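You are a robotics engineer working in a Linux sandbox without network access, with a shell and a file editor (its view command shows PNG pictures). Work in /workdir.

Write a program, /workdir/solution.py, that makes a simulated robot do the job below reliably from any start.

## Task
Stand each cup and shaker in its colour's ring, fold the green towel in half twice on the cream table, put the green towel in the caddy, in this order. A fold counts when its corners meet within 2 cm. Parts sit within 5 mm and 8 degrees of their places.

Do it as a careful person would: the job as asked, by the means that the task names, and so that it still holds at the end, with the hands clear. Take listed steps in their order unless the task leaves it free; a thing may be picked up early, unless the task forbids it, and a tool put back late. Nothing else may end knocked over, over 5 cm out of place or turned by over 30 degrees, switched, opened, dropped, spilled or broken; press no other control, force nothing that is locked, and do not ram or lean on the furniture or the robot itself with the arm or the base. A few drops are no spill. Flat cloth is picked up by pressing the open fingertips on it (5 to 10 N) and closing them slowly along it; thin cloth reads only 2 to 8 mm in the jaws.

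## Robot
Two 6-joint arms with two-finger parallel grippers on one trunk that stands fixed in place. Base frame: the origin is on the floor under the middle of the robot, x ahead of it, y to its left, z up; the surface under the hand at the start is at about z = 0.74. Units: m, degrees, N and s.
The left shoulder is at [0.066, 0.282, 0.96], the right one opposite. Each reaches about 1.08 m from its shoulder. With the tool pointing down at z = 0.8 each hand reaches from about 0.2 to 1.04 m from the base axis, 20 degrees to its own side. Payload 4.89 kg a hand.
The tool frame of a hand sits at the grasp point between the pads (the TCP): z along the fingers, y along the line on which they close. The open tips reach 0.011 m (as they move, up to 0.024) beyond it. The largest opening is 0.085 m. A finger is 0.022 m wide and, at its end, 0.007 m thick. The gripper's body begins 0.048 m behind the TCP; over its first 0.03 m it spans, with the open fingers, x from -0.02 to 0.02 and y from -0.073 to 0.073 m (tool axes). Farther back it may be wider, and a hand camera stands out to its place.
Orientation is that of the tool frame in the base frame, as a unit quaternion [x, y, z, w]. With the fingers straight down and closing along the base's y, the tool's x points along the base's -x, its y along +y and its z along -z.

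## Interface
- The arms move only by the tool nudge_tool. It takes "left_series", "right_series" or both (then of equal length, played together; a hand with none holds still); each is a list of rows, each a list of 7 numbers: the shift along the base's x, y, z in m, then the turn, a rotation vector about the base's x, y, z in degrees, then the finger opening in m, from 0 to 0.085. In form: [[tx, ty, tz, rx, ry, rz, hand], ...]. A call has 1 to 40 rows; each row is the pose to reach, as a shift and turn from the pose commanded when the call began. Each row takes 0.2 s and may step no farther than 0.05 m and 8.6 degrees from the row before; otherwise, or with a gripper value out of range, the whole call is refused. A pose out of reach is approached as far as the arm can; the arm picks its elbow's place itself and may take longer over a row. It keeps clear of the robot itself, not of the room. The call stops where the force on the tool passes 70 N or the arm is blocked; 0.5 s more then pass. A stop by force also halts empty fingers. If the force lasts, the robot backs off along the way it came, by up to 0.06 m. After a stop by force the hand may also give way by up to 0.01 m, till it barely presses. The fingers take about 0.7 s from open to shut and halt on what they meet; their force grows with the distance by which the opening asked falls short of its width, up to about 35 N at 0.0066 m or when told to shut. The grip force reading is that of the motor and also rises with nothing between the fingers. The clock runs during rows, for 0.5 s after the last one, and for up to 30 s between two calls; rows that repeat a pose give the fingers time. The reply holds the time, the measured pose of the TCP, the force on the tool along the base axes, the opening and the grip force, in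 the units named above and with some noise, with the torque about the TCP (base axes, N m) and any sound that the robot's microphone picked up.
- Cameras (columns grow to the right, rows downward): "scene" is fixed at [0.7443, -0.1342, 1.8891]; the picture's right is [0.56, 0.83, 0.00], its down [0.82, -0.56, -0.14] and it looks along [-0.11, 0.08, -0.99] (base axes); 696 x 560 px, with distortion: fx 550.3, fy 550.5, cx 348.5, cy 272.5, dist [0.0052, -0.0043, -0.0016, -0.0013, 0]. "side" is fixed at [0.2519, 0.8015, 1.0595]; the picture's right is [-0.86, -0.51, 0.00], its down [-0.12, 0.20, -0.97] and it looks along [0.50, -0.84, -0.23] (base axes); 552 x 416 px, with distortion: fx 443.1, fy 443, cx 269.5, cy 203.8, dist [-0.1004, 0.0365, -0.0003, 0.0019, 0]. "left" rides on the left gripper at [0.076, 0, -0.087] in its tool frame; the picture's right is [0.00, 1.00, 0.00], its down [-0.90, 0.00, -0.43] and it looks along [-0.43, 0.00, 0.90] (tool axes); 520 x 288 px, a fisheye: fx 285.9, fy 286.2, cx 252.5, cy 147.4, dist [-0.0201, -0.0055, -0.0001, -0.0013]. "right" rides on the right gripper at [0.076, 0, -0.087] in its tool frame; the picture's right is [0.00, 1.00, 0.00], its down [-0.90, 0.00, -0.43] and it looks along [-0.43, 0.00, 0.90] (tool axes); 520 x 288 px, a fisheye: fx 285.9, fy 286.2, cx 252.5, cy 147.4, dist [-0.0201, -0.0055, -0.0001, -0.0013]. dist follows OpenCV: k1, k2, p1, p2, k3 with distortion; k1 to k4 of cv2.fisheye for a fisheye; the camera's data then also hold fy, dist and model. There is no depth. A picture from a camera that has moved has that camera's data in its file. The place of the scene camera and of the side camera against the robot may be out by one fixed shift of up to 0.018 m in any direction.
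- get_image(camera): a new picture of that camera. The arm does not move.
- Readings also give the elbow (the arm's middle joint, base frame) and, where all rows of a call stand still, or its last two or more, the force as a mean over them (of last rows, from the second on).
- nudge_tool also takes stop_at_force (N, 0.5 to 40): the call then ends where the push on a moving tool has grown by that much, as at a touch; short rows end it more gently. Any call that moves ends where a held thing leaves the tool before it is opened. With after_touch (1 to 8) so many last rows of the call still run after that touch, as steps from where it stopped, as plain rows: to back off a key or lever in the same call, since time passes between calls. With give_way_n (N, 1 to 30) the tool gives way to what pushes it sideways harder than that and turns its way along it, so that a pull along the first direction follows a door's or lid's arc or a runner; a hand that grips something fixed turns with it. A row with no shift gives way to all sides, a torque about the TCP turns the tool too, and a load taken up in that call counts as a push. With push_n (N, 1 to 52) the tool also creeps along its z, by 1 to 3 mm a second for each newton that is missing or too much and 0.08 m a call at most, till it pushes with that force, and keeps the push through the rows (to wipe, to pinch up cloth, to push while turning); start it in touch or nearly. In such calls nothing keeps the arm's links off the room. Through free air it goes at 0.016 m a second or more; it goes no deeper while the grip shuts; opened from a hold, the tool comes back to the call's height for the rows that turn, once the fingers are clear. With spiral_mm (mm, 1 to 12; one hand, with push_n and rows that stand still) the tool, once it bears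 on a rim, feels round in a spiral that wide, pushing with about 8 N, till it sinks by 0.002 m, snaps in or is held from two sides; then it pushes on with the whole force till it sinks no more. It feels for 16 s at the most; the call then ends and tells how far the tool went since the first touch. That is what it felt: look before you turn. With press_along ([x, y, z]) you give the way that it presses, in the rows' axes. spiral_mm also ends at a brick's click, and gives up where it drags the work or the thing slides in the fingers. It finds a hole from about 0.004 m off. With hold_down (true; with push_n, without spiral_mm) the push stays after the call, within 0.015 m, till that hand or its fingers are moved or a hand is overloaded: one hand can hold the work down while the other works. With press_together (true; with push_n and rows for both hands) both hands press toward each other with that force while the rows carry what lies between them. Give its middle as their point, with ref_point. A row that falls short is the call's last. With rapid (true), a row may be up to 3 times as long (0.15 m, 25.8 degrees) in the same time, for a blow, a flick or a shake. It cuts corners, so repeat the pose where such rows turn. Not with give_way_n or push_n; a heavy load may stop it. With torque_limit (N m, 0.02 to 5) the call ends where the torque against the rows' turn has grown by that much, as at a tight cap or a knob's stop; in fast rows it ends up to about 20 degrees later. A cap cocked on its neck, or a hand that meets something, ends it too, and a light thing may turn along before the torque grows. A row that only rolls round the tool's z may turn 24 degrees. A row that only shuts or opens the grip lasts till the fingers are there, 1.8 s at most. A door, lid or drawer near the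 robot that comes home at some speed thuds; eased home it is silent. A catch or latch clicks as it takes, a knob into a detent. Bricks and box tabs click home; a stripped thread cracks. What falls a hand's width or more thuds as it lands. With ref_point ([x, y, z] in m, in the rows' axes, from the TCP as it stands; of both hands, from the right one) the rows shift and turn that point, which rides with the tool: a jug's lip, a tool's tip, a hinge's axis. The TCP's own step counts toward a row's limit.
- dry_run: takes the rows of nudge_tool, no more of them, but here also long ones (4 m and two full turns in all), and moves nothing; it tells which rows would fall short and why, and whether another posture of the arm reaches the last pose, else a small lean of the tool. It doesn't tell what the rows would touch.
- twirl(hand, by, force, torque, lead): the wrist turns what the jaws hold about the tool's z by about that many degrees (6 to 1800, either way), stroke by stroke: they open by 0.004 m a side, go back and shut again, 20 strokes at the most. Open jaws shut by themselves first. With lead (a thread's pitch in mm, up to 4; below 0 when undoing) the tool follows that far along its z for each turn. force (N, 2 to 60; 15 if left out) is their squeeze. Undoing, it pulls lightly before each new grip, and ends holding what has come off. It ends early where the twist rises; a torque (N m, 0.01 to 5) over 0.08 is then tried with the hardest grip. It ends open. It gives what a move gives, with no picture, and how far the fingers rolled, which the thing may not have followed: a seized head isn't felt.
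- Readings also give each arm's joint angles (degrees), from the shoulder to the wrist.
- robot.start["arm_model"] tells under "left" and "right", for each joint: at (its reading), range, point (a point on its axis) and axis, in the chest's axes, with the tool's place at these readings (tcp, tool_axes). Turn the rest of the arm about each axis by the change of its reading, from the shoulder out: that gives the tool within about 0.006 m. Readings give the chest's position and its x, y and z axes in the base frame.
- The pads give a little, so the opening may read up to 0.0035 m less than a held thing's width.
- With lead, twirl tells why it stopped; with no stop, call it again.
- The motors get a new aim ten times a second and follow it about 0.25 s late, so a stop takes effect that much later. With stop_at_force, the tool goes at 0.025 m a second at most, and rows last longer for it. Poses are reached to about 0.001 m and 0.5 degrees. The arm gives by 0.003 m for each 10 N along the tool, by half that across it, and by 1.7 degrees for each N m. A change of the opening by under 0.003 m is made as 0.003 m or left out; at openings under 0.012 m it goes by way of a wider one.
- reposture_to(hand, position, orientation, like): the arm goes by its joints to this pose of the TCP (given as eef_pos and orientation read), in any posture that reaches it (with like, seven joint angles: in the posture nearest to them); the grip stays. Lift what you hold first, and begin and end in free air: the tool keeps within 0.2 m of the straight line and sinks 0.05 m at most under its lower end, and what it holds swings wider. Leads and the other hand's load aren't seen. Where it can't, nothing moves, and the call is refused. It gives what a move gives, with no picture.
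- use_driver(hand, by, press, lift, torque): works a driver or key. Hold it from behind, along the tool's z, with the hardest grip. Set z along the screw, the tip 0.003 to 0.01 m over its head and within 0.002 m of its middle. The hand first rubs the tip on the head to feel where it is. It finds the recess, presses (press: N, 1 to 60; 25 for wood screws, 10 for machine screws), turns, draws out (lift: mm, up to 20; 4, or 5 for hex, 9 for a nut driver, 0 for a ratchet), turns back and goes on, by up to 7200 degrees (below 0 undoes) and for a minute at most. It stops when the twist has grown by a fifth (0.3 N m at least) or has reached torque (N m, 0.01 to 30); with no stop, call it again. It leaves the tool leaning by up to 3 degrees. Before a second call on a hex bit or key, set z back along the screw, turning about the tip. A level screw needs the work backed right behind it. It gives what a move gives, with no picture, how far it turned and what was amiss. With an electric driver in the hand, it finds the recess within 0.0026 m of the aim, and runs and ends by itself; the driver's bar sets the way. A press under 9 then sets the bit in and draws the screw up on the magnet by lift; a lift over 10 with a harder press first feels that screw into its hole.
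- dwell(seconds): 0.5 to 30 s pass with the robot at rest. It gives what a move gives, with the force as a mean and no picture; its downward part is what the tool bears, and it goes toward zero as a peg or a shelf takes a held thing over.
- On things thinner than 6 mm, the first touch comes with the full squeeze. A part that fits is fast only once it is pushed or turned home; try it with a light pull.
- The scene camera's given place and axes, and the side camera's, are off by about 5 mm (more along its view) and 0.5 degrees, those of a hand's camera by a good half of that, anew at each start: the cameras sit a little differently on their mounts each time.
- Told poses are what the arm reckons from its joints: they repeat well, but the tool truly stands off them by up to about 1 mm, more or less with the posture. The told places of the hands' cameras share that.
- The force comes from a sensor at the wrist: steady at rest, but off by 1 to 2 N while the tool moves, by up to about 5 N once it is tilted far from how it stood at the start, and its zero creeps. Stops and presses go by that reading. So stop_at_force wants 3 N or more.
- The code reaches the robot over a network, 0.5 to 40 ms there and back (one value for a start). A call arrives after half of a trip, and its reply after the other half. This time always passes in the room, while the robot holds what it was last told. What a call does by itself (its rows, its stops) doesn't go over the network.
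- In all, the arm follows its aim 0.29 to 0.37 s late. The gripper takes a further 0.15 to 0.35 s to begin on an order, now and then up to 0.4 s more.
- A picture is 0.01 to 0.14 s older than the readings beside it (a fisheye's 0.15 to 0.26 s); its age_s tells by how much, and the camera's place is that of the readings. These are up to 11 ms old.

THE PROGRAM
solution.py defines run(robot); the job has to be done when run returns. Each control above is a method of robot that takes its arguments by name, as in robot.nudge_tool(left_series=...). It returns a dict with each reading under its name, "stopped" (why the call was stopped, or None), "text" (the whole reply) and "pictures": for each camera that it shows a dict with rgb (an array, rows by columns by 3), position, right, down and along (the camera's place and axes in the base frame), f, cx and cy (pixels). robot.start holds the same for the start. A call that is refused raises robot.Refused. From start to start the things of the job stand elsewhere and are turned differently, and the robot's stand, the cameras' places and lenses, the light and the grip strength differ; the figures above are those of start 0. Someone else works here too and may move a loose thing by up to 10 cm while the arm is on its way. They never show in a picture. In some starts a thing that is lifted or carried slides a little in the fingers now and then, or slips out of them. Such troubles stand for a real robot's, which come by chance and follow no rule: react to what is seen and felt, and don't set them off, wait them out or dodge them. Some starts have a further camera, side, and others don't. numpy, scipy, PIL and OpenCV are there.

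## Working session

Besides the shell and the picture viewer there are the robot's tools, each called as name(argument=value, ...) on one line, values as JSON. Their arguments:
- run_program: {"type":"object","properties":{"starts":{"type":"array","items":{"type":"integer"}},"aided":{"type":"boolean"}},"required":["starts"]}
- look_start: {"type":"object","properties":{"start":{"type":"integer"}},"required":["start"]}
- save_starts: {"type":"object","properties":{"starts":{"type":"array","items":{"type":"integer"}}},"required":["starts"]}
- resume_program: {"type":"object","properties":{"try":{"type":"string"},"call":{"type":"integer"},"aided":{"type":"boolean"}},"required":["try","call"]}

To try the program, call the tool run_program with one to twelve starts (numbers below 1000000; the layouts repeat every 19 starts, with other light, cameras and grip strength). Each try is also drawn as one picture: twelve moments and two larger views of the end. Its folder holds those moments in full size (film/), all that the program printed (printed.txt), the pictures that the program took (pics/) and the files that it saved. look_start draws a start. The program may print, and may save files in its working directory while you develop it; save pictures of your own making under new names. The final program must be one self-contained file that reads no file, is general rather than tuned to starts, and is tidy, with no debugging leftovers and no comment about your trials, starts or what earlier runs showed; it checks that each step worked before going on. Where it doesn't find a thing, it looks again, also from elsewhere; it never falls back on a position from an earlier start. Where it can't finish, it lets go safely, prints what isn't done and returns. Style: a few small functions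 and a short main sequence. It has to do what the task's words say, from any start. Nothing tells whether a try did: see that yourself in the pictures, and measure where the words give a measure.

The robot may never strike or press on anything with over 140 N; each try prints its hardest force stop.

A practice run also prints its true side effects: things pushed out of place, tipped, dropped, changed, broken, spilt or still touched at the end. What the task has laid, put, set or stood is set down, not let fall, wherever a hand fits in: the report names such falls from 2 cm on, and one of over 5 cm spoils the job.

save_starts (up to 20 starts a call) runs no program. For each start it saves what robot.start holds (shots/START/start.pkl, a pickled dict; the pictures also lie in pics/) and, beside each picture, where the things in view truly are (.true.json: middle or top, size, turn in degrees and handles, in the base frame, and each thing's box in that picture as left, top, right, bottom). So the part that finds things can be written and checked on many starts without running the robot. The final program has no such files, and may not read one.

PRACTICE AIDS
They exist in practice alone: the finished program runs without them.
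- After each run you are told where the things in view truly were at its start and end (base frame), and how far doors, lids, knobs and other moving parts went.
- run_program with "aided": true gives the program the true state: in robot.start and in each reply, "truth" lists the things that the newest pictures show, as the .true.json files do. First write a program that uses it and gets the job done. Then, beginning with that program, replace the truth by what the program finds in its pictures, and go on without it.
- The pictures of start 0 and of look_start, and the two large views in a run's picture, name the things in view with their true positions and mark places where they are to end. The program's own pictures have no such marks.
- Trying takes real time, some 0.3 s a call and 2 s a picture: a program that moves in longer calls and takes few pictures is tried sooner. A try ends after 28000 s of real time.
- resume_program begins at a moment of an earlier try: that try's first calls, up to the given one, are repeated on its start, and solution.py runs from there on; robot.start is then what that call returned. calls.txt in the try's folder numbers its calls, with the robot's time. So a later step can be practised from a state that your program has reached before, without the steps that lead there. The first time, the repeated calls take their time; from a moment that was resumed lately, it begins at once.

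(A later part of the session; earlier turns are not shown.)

View /workdir/v/o.png

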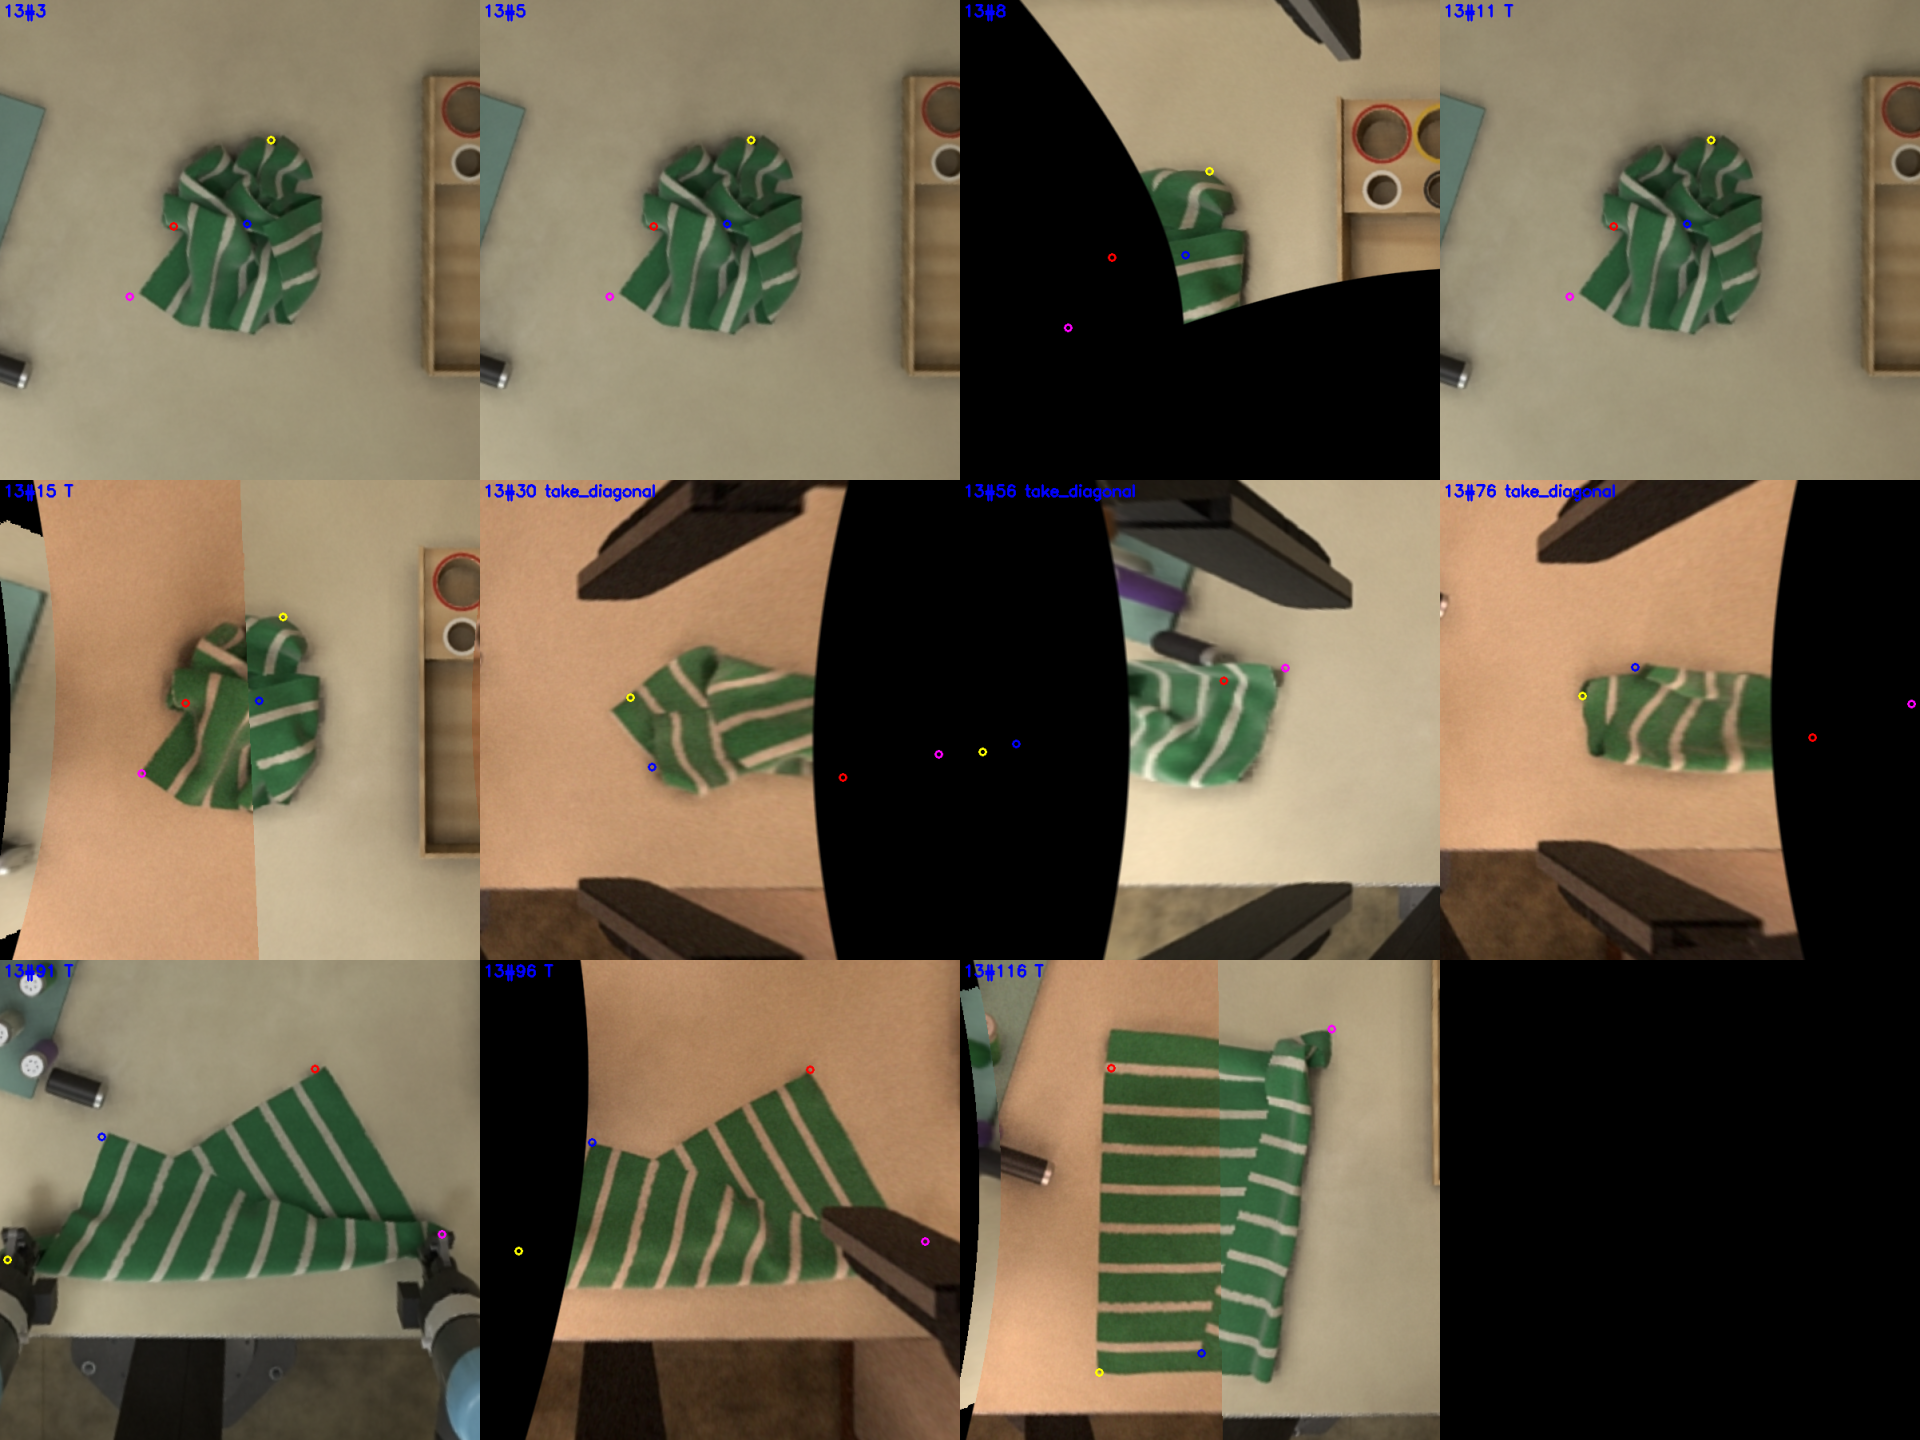

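```bash
cd /workdir; wc -l src/*.py; cat build.sh; cat src/core.py
```

```text
    67 src/caddy.py
    92 src/cloth.py
   113 src/cloth_old.py
    75 src/cloth_v3.py
    93 src/cloth_v4.py
   241 src/core.py
    59 src/dev.py
    46 src/exp1.py
    46 src/exp10.py
    69 src/exp11.py
    86 src/exp12.py
    45 src/exp13.py
    60 src/exp2.py
   100 src/exp3.py
    44 src/exp4.py
    41 src/exp5.py
    41 src/exp6.py
    60 src/exp7.py
    40 src/exp8.py
    64 src/exp9.py
   217 src/handle.py
   217 src/handle_v1.py
    43 src/move.py
    18 src/p1.py
    15 src/p2.py
    20 src/p3.py
    17 src/p4.py
     6 src/p5.py
   215 src/pieces.py
   199 src/pieces_v1.py
    31 src/plan.py
    19 src/px.py
    23 src/res.py
   141 src/room.py
   141 src/room_v1.py
   410 src/towel.py
   283 src/towel_old.py
   372 src/towel_v2.py
   416 src/towel_v3.py
   348 src/towel_v4.py
     8 src/tr.py
   240 src/vision.py
  4881 total
#!/bin/bash
cd /workdir; F=""; for f in "$@"; do F="$F src/$f.py"; done; cat $F > solution.py; python3 -c "import ast;ast.parse(open('solution.py').read())" && date
"""Stands the cups and shakers in their rings, folds the towel twice and lays it in the caddy."""
from collections import Counter
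from copy import copy
from dataclasses import dataclass, replace

import cv2
import numpy as np
from scipy import ndimage
from scipy.optimize import linear_sum_assignment
from scipy.spatial import cKDTree
from scipy.spatial.transform import Rotation as Rot

HANDS = ("left", "right")
SIDE = {"left": 1.0, "right": -1.0}
OTHER = {"left": "right", "right": "left"}
UP = np.array([0.0, 0.0, 1.0])
TABLE_Z = 0.74
TABLE_HALF = np.array([0.4, 0.6])
FULL_OPEN = 0.085


class Failed(Exception):
    """A step did not work and cannot be repaired."""


class Mishap(Exception):
    """A step did not work and can be begun again."""


def norm(v):
    return np.linalg.norm(v, axis=-1)


def unit(v):
    v = np.asarray(v, float)
    return v / np.maximum(norm(v), 1e-12)[..., None]


def dot(a, b):
    return (a * b).sum(axis=-1)


def heading(degrees):
    return np.stack([np.cos(np.radians(degrees)), np.sin(np.radians(degrees))], axis=-1)


def bearing(v):
    return np.degrees(np.arctan2(np.asarray(v)[..., 1], np.asarray(v)[..., 0]))


def wrap(degrees, period=360.0):
    return (degrees + period / 2) % period - period / 2


def across(v):
    return np.stack([-v[..., 1], v[..., 0]], axis=-1)


def turned(xy, degrees):
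    xy, (c, s) = np.asarray(xy, float), heading(degrees)
    return c * xy + s * across(xy)


def at_height(xy, z):
    xy = np.asarray(xy, float)[..., :2]
    return np.concatenate([xy, np.broadcast_to(z, xy.shape[:-1])[..., None]], axis=-1)


# ---------------------------------------------------------------- arms
# A pose is [x, y, z, lean_x, lean_y, yaw, opening]: the tool hangs straight down, is turned by
# yaw about the vertical, and then its wrist leans toward (lean_x, lean_y) by that many degrees.

DOWN = Rot.from_quat([0, 1, 0, 0])


def pose(xy, z, yaw=0.0, opening=FULL_OPEN, lean=(0.0, 0.0)):
    return np.array([xy[0], xy[1], z, lean[0], lean[1], yaw, opening], float)


def leaning(lean):
    return Rot.from_rotvec(at_height(across(lean), 0.0), degrees=True)


def rotation(q):
    return leaning(q[..., 3:5]) * Rot.from_rotvec(q[..., 5:6] * UP, degrees=True) * DOWN


def pose_of(position, turn, opening, near_yaw=0.0):
    back = -turn.apply(UP)
    lean = unit(back[..., :2]) * np.degrees(np.arccos(np.clip(back[..., 2:], -1, 1)))
    yaw = near_yaw + wrap(bearing((leaning(-lean) * turn).apply([-1, 0, 0])) - near_yaw)
    return np.concatenate([position, lean, np.stack(np.broadcast_arrays(yaw, opening), axis=-1)], axis=-1)


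def shifted(q, by):
    q = q.copy()
    q[..., :np.shape(by)[-1]] += by
    return q


def raised(q, by):
    return shifted(q, np.multiply.outer(by, UP))


def opened(q, opening):
    q = q.copy()
    q[..., 6] = opening
    return q


def tip_reach(opening):
    """How far the fingertips stand beyond the TCP."""
    return np.sqrt(0.0575 ** 2 - (opening / 2 - 0.0055) ** 2) - 0.033


class Rig:
    """Moves both arms through lists of poses and keeps track of where they were sent."""

    def __init__(self, robot):
        self.robot = robot
        self.reply = robot.start
        self.at = {h: pose((0, 0), 0, opening=min(robot.start[h + "_width"], FULL_OPEN)) for h in HANDS}
        self.at = {h: self.measured(h) for h in HANDS}

    def measured(self, hand):
        turn = Rot.from_quat(self.reply[hand + "_orientation"])
        return pose_of(self.reply[hand + "_eef_pos"], turn, self.at[hand][6], self.at[hand][5])

    def width(self, hand):
        return self.reply[hand + "_width"]

    def force(self, hand):
        return np.array(self.reply.get(hand + "_mean force", self.reply[hand + "_force"]))

    def move(self, paths, step=0.048, hold=0, **options):
        """Plays {hand: [poses]} together; returns why it ended early, or None."""
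        hands = list(paths)
        last, rows = np.array([self.at[h] for h in hands]), []
        for i in range(max(len(path) for path in paths.values())):
            goal = np.array([paths[h][min(i, len(paths[h]) - 1)] for h in hands])
            d = goal - last
            n = max(norm(d[:, :3]).max() / step, np.hypot(norm(d[:, 3:5]), 1.3 * d[:, 5]).max() / 8.3, 1)
            n = int(np.ceil(n - 1e-6))
            rows += [last + d * k / n for k in range(1, n + 1)]
            last = goal
        rows += rows[-1:] * hold
        while rows:
            swing = [abs(row - rows[0])[:, 3:6].sum(axis=1).max() for row in rows[:40]]
            count = next((i for i, s in enumerate(swing) if s > 160), len(swing))
            stop = self.play(hands, np.array(rows[:count]), options)
            if stop:
                return stop
            rows = rows[count:]
        return None

    def play(self, hands, rows, options):
        series = {}
        for i, h in enumerate(hands):
            turns = (rotation(rows[:, i]) * rotation(self.at[h]).inv()).as_rotvec(degrees=True)
            series[h + "_series"] = np.column_stack(
                [rows[:, i, :3] - self.at[h][:3], turns, np.clip(rows[:, i, 6], 0, FULL_OPEN)]).tolist()
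        try:
            self.reply = self.robot.nudge_tool(**series, **options)
        except self.robot.Refused as refusal:
            return f"refused: {refusal}"
        stop = self.reply["stopped"]
        for i, h in enumerate(hands):
            self.at[h] = rows[np.argmin(norm(rows[:, i, :3] - self.reply[h + "_eef_pos"])) if stop else -1, i].copy()
            self.at[h][6] = rows[-1, i, 6]
            real = self.measured(h)
            off = norm(real[:3] - self.at[h][:3])
            if off > 0.008 or (rotation(real) * rotation(self.at[h]).inv()).magnitude() > 0.07:
                stop = stop or "fell short"
            if stop or (off > 0.0007 and norm(self.force(h)) < 3):
                self.at[h] = real
        return stop

    def go(self, hand, *path, **options):
        return self.move({hand: path}, **options)

    def grip(self, hands, opening):
        self.move({h: [opened(self.at[h], opening)] for h in hands})

    def pictures(self, *cameras):
        self.reply = self.robot.dwell(seconds=0.5)
        return [self.robot.get_image(camera=camera)["pictures"][camera] for camera in cameras]


def hand_spheres(opening):
    """Spheres (x, y, z, radius in the tool frame) that enclose fingers, palm, camera and wrist."""
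    half, tip = opening / 2, tip_reach(opening)
    finger = [(x, half + r, tip - back, r) for x in (-0.007, 0.007)
              for back, r in ((0.004, 0.004), (0.016, 0.005), (0.03, 0.007))]
    finger += [(0, half + 0.013, tip - 0.046, 0.015), (0, 0.03 + 0.55 * half, -0.068, 0.021)]
    body = [(0, 0, -0.09, 0.04), (0, 0, -0.14, 0.042), (0, 0, -0.19, 0.046), (0, 0, -0.255, 0.06),
            (0.082, 0, -0.1, 0.027), (0.05, 0, -0.12, 0.025)]
    return np.array(finger + [(x, -y, z, r) for x, y, z, r in finger] + body)


def shoulder(hand):
    return np.array([0.06, SIDE[hand] * 0.42, 0.96])


def arm_shape(hand, poses):
    """For each pose: the spheres of hand and wrist, their radii, the reach left and the last joint's angle."""
    axes = rotation(poses).as_matrix()
    wrist = poses[:, :3] - 0.242 * axes[:, :, 2]
    out = (wrist - shoulder(hand))[:, :2]
    swing = bearing(out) + SIDE[hand] * np.degrees(np.arcsin(np.minimum(0.134 / norm(out), 1)))
    lateral = at_height(across(heading(swing)), 0.0)
    ahead = unit(np.cross(axes[:, :, 2], lateral))
    knee = wrist - 0.1 * ahead
    forearm = knee + SIDE[hand] * 0.127 * lateral
    local = hand_spheres(poses[0, 6])
    centres = np.concatenate([poses[:, None, :3] + np.einsum("nij,kj->nki", axes, local[:, :3]),
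                              np.stack([knee, forearm, forearm + SIDE[hand] * 0.02 * lateral], axis=1)], axis=1)
    roll = np.degrees(np.arccos(np.clip(-dot(axes[:, :, 0], ahead), -1, 1)))
    return (centres, np.append(local[:, 3], [0.06, 0.06, 0.05]), 0.817 - norm(forearm - shoulder(hand)),
            np.maximum(roll, abs(poses[:, 5] - swing)))


IMPOSSIBLE = 10.0


def risk(hand, poses, table, clouds=()):
    """A cost for each pose: 0 with room to spare all round, IMPOSSIBLE or more where it cannot be taken."""
    centres, radii, reach, roll = arm_shape(hand, poses)
    x, y, z = np.moveaxis(centres - at_height(table, TABLE_Z), -1, 0)
    walls = (np.minimum(TABLE_HALF[0] - x, y + TABLE_HALF[1]) - radii).min(axis=1)
    floor = (z - radii - 0.08 * (y > TABLE_HALF[1])).min(axis=1)
    margins = [(walls - 0.005) / 0.06, floor / 0.004, (reach - 0.004) / 0.035, (0.655 - reach) / 0.025, (168 - roll) / 20]
    for tree, wanted in clouds:
        margins.append((tree.query(centres, distance_upper_bound=0.1)[0] - radii).min(axis=1) / wanted)
    lack = np.clip(1 - np.array(margins), 0, 5)
    return (lack ** 2).sum(axis=0) + IMPOSSIBLE * (lack > 1).any(axis=0)


def facing(hand, xy):
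    """The yaw at which the last joint of that arm is in the middle of its range."""
    out = np.asarray(xy)[..., :2] - shoulder(hand)[:2]
    return bearing(out) + SIDE[hand] * np.degrees(np.arcsin(np.minimum(0.134 / norm(out), 1)))
```

```bash
cd /workdir; cat src/room.py src/handle.py
```

```text
# ---------------------------------------------------------------- what is where

class Room(Rig):
    """The robot with its cameras calibrated, and what is known about the things on the table."""

    def __init__(self, robot):
        super().__init__(robot)
        pictures = robot.start["pictures"]
        self.table = find_table(pictures["scene"])
        self.white = table_colours(pictures, self.table)
        self.mount = {h: find_mount([pictures[h]], [self.measured(h)]) for h in HANDS}
        self.grid = Grid(self.table, TABLE_HALF + 0.02, 0.005)
        self.board = self.towel = np.zeros(self.grid.xy.shape[:2], bool)
        self.caddy = self.rings = None
        self.loose, self.placed, self.pinches = {}, set(), {}

    def look(self, *cameras):
        views = []
        for camera, picture in zip(cameras, self.pictures(*cameras)):
            hands = {h: opened(self.measured(h), min(self.width(h), FULL_OPEN)) for h in HANDS}
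            if camera in HANDS:
                picture = mounted(picture, hands[camera], self.mount[camera])
            views.append(View(picture, self.white[camera], hands.values()))
        return views

    def travel(self, hand, goal):
        if self.go(hand, *route(self.at[hand], goal, self.table)):
            raise Mishap("the arm was stopped on its way")

    def park(self, *hands):
        rests = {h: rest_pose(h, self.table) for h in hands}
        paths = {h: route(self.at[h], q, self.table) for h, q in rests.items() if norm(self.at[h][:3] - q[:3]) > 0.01}
        if paths:
            self.move(paths)

    def overview(self):
        self.park(*HANDS)
        views = self.look("scene")
        self.note_flat_things(views)
        return views

    def note_flat_things(self, views):
        """Keeps track of where the towel and the board lie."""
        seen = sum(self.grid.view(view.picture, view.clear, TABLE_Z) for view in views) > 0.99
        teal = overhead(self.grid, views, lambda view: view.likeness("board") * view.clear, TABLE_Z + 0.008) > 0.45
        self.towel = towel_mask(self.grid, views, TABLE_Z + 0.005)
        self.board = np.where(seen & ~self.towel, ndimage.binary_opening(teal, iterations=3), self.board)

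    def seated(self, piece):
        """The piece standing in its ring."""
        return piece.resting(self.caddy.world(RINGS[self.rings[piece.name]]), UP, CADDY_FLOOR)

    def note(self, piece):
        self.forget(piece)
        if piece.tilt < 8 and norm((piece.centre - self.seated(piece).centre) * (1, 1, 0.5)) < 0.006:
            self.placed.add(piece.name)
        else:
            self.loose[piece.name] = piece

    def forget(self, piece):
        self.loose.pop(piece.name, None)
        self.placed.discard(piece.name)

    def missing(self):
        return [piece for piece in PIECES if piece.name not in self.loose and piece.name not in self.placed]

    def others(self, piece=None):
        known = [*self.loose.values(), *(self.seated(p) for p in PIECES if p.name in self.placed)]
        return [other for other in known if piece is None or other.name != piece.name]

    def clouds(self, piece=None):
        """What a hand has to keep clear of while it handles that piece, and by how much."""
        others = [other.cloud() for other in self.others(piece)]
        return [(cKDTree(self.caddy.cloud()), 0.004)] + ([(cKDTree(np.vstack(others)), 0.012)] if others else [])

    def in_caddy(self, xy):
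        return (abs(turned(xy - self.caddy.centre, -self.caddy.yaw)) < CADDY_HALF).all(axis=-1)

    def clearance(self, taken=False):
        """For each cell of the grid, how far it lies inside the free part of the table."""
        taken = taken | self.board | self.in_caddy(self.grid.xy) | (abs(self.grid.xy - self.table) > TABLE_HALF).any(axis=-1)
        return (ndimage.distance_transform_edt(~taken) - ndimage.distance_transform_edt(taken)) * self.grid.cell


def look_around(room, spot, distance=0.28, yaws=(-90, 0, 90)):
    """Views of that spot from several sides, by the nearer hand."""
    hand = "left" if spot[1] > room.table[1] else "right"
    room.park(OTHER[hand])
    views = []
    for yaw in sorted(yaws, key=lambda yaw: yaw * np.sign(room.at[hand][5] + 1e-3), reverse=True):
        q = view_pose(hand, at_height(spot, TABLE_Z + 0.025), distance, yaw, room.table)
        if q is not None and not room.go(hand, *route(room.at[hand], q, room.table)):
            views += room.look(hand)
    return views


def locate_caddy(room):
    """Finds the caddy in the overview and measures it from near by."""
    for distance in (0.25, 0.3, 0.2):
        rough = find_caddy(room.overview(), Grid(room.table, TABLE_HALF, 0.004), np.arange(-180, 180, 6))
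        views = look_around(room, rough.world(RINGS.mean(axis=0)), distance, [0])
        if views:
            room.caddy = find_caddy(views, Grid(rough.centre, 0.3, 0.004), rough.yaw + np.arange(-9, 10, 3))
            room.caddy, agreement = room.caddy.fitted([views[0].without([p.cloud() for p in room.others()])])
            if agreement > 0.6:
                room.rings = room.rings or room.caddy.ring_numbers(views[0])
                return
    raise Failed("the caddy's rings were not found")


def search_spots(room, hint):
    """Where to look for missing pieces: near the hint, where the overview shows their colours, then everywhere."""
    if hint is not None:
        yield hint
    views = room.overview()
    area = ~room.towel & ~room.in_caddy(room.grid.xy) & (abs(room.grid.xy - room.table) < TABLE_HALF - 0.02).all(axis=-1)
    spots = [spot for p in room.missing() if p.colour in HUES for spot in likely_spots(p.colour, views, room.grid, area, 1)]
    if spots:
        yield from [np.median(spots, axis=0), *spots]
    yield from (room.table + (x, y) for y in (0.42, 0.14, -0.14, -0.42) for x in (-0.22, 0.0, 0.22))


def locate_pieces(room, hint):
    """Looks until it is known where every cup and shaker is."""
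    visited = []
    for spot in search_spots(room, hint) if room.missing() else ():
        if any(norm(spot - other) < 0.06 for other in visited):
            continue
        visited.append(spot)
        views = look_around(room, spot)
        low, high = np.maximum(spot - 0.25, room.table - TABLE_HALF), np.minimum(spot + 0.25, room.table + TABLE_HALF)
        for piece in room.missing() if views else ():
            score, found = find_piece(piece, views, Grid((low + high) / 2, (high - low) / 2, 0.005), room.others())
            if score > 0.25:
                room.note(found)
        if not room.missing():
            return
    if room.missing():
        raise Failed("not found: " + ", ".join(piece.name for piece in room.missing()))


# ---------------------------------------------------------------- moving cups and shakers

ORIGIN = pose((0, 0), 0)


def riding(piece, before, after):
    """Where a held piece is after the hand has gone from one pose to another."""
    turn = rotation(after) * rotation(before).inv()
    return replace(piece, centre=after[:3] + turn.apply(piece.centre - before[:3]), axis=turn.apply(piece.axis))


def taking(q, piece, goal):
    """Where the hand at q has to go to bring a held piece to goal."""
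    turn = Rot.align_vectors([goal.axis], [piece.axis])[0]
    return pose_of(goal.centre + turn.apply(q[:3] - piece.centre), turn * rotation(q), q[6], q[5])


def holds(room, hand, piece):
    return abs(room.width(hand) - 2 * piece.radius + 0.0007) < 0.003


def spare_spot(room, piece):
    """A free place between the arms for setting the piece down and taking it anew."""
    reach = np.min([norm(room.grid.xy - shoulder(h)[:2]) for h in HANDS], axis=0)
    taken = room.towel | (abs(reach - 0.61) > 0.31)
    for other in room.others(piece):
        taken |= norm(room.grid.xy - other.centre[:2]) < 0.03
    merit = np.minimum(room.clearance(taken), 0.13) - 0.1 * norm(room.grid.xy - room.table - (-0.22, 0))
    return room.grid.xy.reshape(-1, 2)[np.argmax(merit)]


def best_move(room, piece, shunned):
    """The cheapest next move for the piece: into its ring, or first to a spare spot, stood up or laid toward the robot."""
    clouds, spot = room.clouds(piece), spare_spot(room, piece)
    goals = (room.seated(piece), piece.resting(spot), piece.resting(spot, piece.lying(180)))
    leaves = {h: [grasps(h, goal, 0.01, room.table, clouds) for goal in goals] for h in HANDS}
    at_ring = min(leaves[h][0][1].min() for h in HANDS)
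    waiting = IMPOSSIBLE * (at_ring > IMPOSSIBLE and not room.in_caddy(piece.centre[:2]))
    extras = (3.0 * (piece.tilt > 45) - min(at_ring, 5), 0.4 + waiting, 1.6 + waiting)
    moves = []
    for hand in HANDS:
        takes, take_cost = grasps(hand, piece, 0.022, room.table, clouds, shunned)
        for goal, (poses, cost), extra in zip(goals, leaves[hand], extras):
            best = np.argmin(take_cost + cost)
            moves.append((take_cost[best] + cost[best] + extra, hand, piece, goal, takes[best], poses[best]))
    return min(moves, key=lambda move: move[0])


def look_closely(room, hand, piece):
    """The piece as the hand's camera now shows it."""
    score, seen = refitted(piece, [room.look(hand)[0].without([other.cloud() for other in room.others(piece)])])
    if score < 0.17 or norm(seen.centre - piece.centre) > 0.02 or seen.axis @ piece.axis < 0.93:
        raise Mishap(f"the {piece.name} is not where it was")
    return seen


def take(room, hand, piece, q):
    """Grips the piece in that pose; returns it as it would be with the hand at ORIGIN."""
    room.travel(hand, hover(q))
    seen = look_closely(room, hand, piece)
    q = taking(q, piece, seen)
    room.go(hand, 0.6 * hover(q) + 0.4 * q)
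    if not room.go(hand, q, stop_at_force=6):
        room.grip([hand], 2 * piece.radius - 0.007)
    if room.at[hand][6] > 2 * piece.radius or not holds(room, hand, piece):
        let_go(room, hand, q[6])
        raise Mishap(f"the {piece.name} was not gripped")
    load = riding(seen, room.measured(hand), ORIGIN)
    return replace(load, centre=load.centre * (1, 0, 1), axis=unit(load.axis * (1, 0, 1)))


def let_go(room, hand, opening):
    room.grip([hand], opening)
    room.go(hand, hover(room.at[hand]))


def low_route(room, hand, load, goal):
    """A way to over the goal that keeps the hand and its load as low as the things on the table allow."""
    corners = route(room.at[hand], over(goal), room.table)[:-1] or [over(room.at[hand]), over(goal)]
    poses = np.vstack([np.linspace(a, b, int(norm(b[:2] - a[:2]) / 0.04) + 2)[:-1] for a, b in zip(corners, corners[1:])] + corners[-1:])
    spheres = np.vstack([hand_spheres(goal[6]), np.pad(DOWN.apply(load.cloud()[::5]), ((0, 0), (0, 1)))])
    centres = poses[:, None, :3] + np.einsum("nij,kj->nki", rotation(poses).as_matrix(), spheres[:, :3])
    heap = at_height(room.grid.xy[room.towel], TABLE_Z + 0.05)
    things = cKDTree(np.vstack([heap, room.caddy.cloud(), *(other.cloud() for other in room.others(load))]))
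    lifts = np.arange(0.05, -0.1, -0.01)
    moved = centres + lifts[:, None, None, None] * UP
    gaps = np.minimum(things.query(moved, distance_upper_bound=0.1)[0], moved[..., 2] - TABLE_Z) - spheres[:, 3]
    lowest = np.maximum(np.cumprod(gaps.min(axis=-1) > 0.022, axis=0).sum(axis=0) - 1, 0)
    return raised(poses, ndimage.maximum_filter1d(lifts[lowest], 5))


def bring(room, hand, load, goal):
    """Carries the load to that pose of the hand, and feels its way down at the end."""
    goal = opened(goal, room.at[hand][6])
    for _ in range(3):
        stop = room.go(hand, *low_route(room, hand, load, goal)) or room.go(hand, goal, stop_at_force=5)
        if not holds(room, hand, load):
            raise Mishap(f"the {load.name} slipped")
        if "left the tool" not in (stop or ""):
            break
    if stop:
        raise Mishap("the arm was stopped on its way")


def look_in_hand(room, hand, load):
    """Measures how the load sits in the fingers, which it may have slid in; returns it and the view."""
    view, q = room.look(hand)[0], room.measured(hand)
    piece, (x, y, z) = riding(load, ORIGIN, q), rotation(q).as_matrix().T
    guesses = [piece.moved(-slide * UP, turn * y) for slide in (0, 0.005, 0.011) for turn in (0, -0.08, 0.08, -0.2, 0.2)]
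    fits = [guess.fitted([view], np.array([0.001 * x, 0.002 * z]), np.array([(0.04 if i else 0.006) * y]))
            for i, guess in enumerate(guesses)]
    scores = [fit.match([view]) * (0.75 if i else 1.0) for i, fit in enumerate(fits)]
    return riding(fits[np.argmax(scores)], q, ORIGIN), view


def set_down(room, hand, load, goal):
    """Lowers the load onto goal till it bears; on the rim of a ring it feels round for the hole."""
    q = taking(room.at[hand], riding(load, ORIGIN, room.at[hand]), goal)
    room.go(hand, shifted(room.at[hand], q[:2] - room.at[hand][:2]), raised(q, room.at[hand][2] - q[2]), hold=1)
    stop = room.go(hand, raised(q, 0.005), step=0.003, stop_at_force=4)
    if stop and room.at[hand][2] > q[2] + 0.012 and room.in_caddy(goal.centre[:2]) and holds(room, hand, load):
        room.go(hand, room.at[hand], hold=2, push_n=8, spiral_mm=4, press_along=[0, 0, -1])
        room.at[hand] = room.measured(hand)
        stop = room.at[hand][2] > q[2] + 0.018
    if not stop:
        room.go(hand, raised(room.at[hand], q[2] - 0.008 - room.at[hand][2]), step=0.002, stop_at_force=4)
    if not holds(room, hand, load):
        raise Mishap(f"the {load.name} slipped")
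    return room.at[hand][2] < q[2] + 0.012


def insert(room, hand, load, q):
    """Brings the load over its ring, measures both, and puts it in."""
    bring(room, hand, load, raised(q, 0.044))
    for _ in range(3):
        load, view = look_in_hand(room, hand, load)
        hidden = [riding(load, ORIGIN, room.at[hand]), *room.others(load)]
        caddy, agreement = room.caddy.fitted([view.without([piece.cloud() for piece in hidden])])
        if agreement < 0.5:
            break
        room.caddy, above = caddy, room.at[hand]
        if set_down(room, hand, load, room.seated(load)):
            return
        room.go(hand, raised(room.at[hand], above[2] - room.at[hand][2]))
    raise Mishap(f"the {load.name} did not go into its ring")


def put_aside(room, hand, load):
    """Sets what the hand still holds down on a spare spot."""
    q = shifted(room.at[hand], spare_spot(room, load) - room.at[hand][:2])
    held = riding(load, ORIGIN, q)
    goal = held.resting(held.centre, held.axis)
    bring(room, hand, load, raised(taking(q, held, goal), 0.02))
    set_down(room, hand, load, goal)
    let_go(room, hand, 2 * load.radius + 0.015)


def move_piece(room, hand, piece, goal, take_at, leave_at):
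    room.park(OTHER[hand])
    load = take(room, hand, piece, take_at)
    room.forget(piece)
    try:
        if room.in_caddy(goal.centre[:2]):
            insert(room, hand, load, leave_at)
            goal = room.seated(piece)
        else:
            bring(room, hand, load, raised(leave_at, 0.02))
            set_down(room, hand, look_in_hand(room, hand, load)[0], goal)
    except Mishap:
        if holds(room, hand, load):
            put_aside(room, hand, load)
        raise
    let_go(room, hand, leave_at[6])
    room.note(look_closely(room, hand, goal))


def check_rings(room):
    """Looks at the rings again, and forgets the pieces that do not stand in them."""
    locate_caddy(room)
    views = look_around(room, room.caddy.world(RINGS.mean(axis=0)), 0.2)
    for piece in room.others():
        score, seen = refitted(piece, [view.without([other.cloud() for other in room.others(piece)]) for view in views])
        room.note(seen) if score > 0.15 else room.forget(piece)


def stand_pieces(room):
    """Moves cups and shakers, always the easiest next, until each is seen standing in its ring."""
    locate_caddy(room)
    hint, shunned, mishaps = None, [], Counter()
    for _ in range(70):
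        locate_pieces(room, hint)
        if not room.loose:
            check_rings(room)
            if len(room.placed) == len(PIECES):
                return
            hint = room.caddy.centre
            continue
        moves = [best_move(room, piece, shunned) for piece in room.loose.values()]
        cost, hand, piece, *move = min(moves, key=lambda m: m[0] + 1.0 * (m[2].kind == "shaker") + 0.3 * mishaps[m[2].name])
        if cost >= IMPOSSIBLE - 5 * room.in_caddy(move[0].centre[:2]):
            raise Failed("no hand can get at: " + ", ".join(room.loose))
        try:
            move_piece(room, hand, piece, *move)
        except Mishap as mishap:
            print("Trying again:", mishap)
            mishaps[piece.name] += 1
            shunned.append(move[1])
            hint = room.at[hand][:2]
            for other in list(room.loose.values()):
                if other.name == piece.name or norm(other.centre[:2] - hint) < 0.25:
                    room.forget(other)
            room.go(hand, over(room.at[hand]))
            if "ring" in str(mishap):
                locate_caddy(room)
    raise Failed("too many mishaps with the cups and shakers")
```

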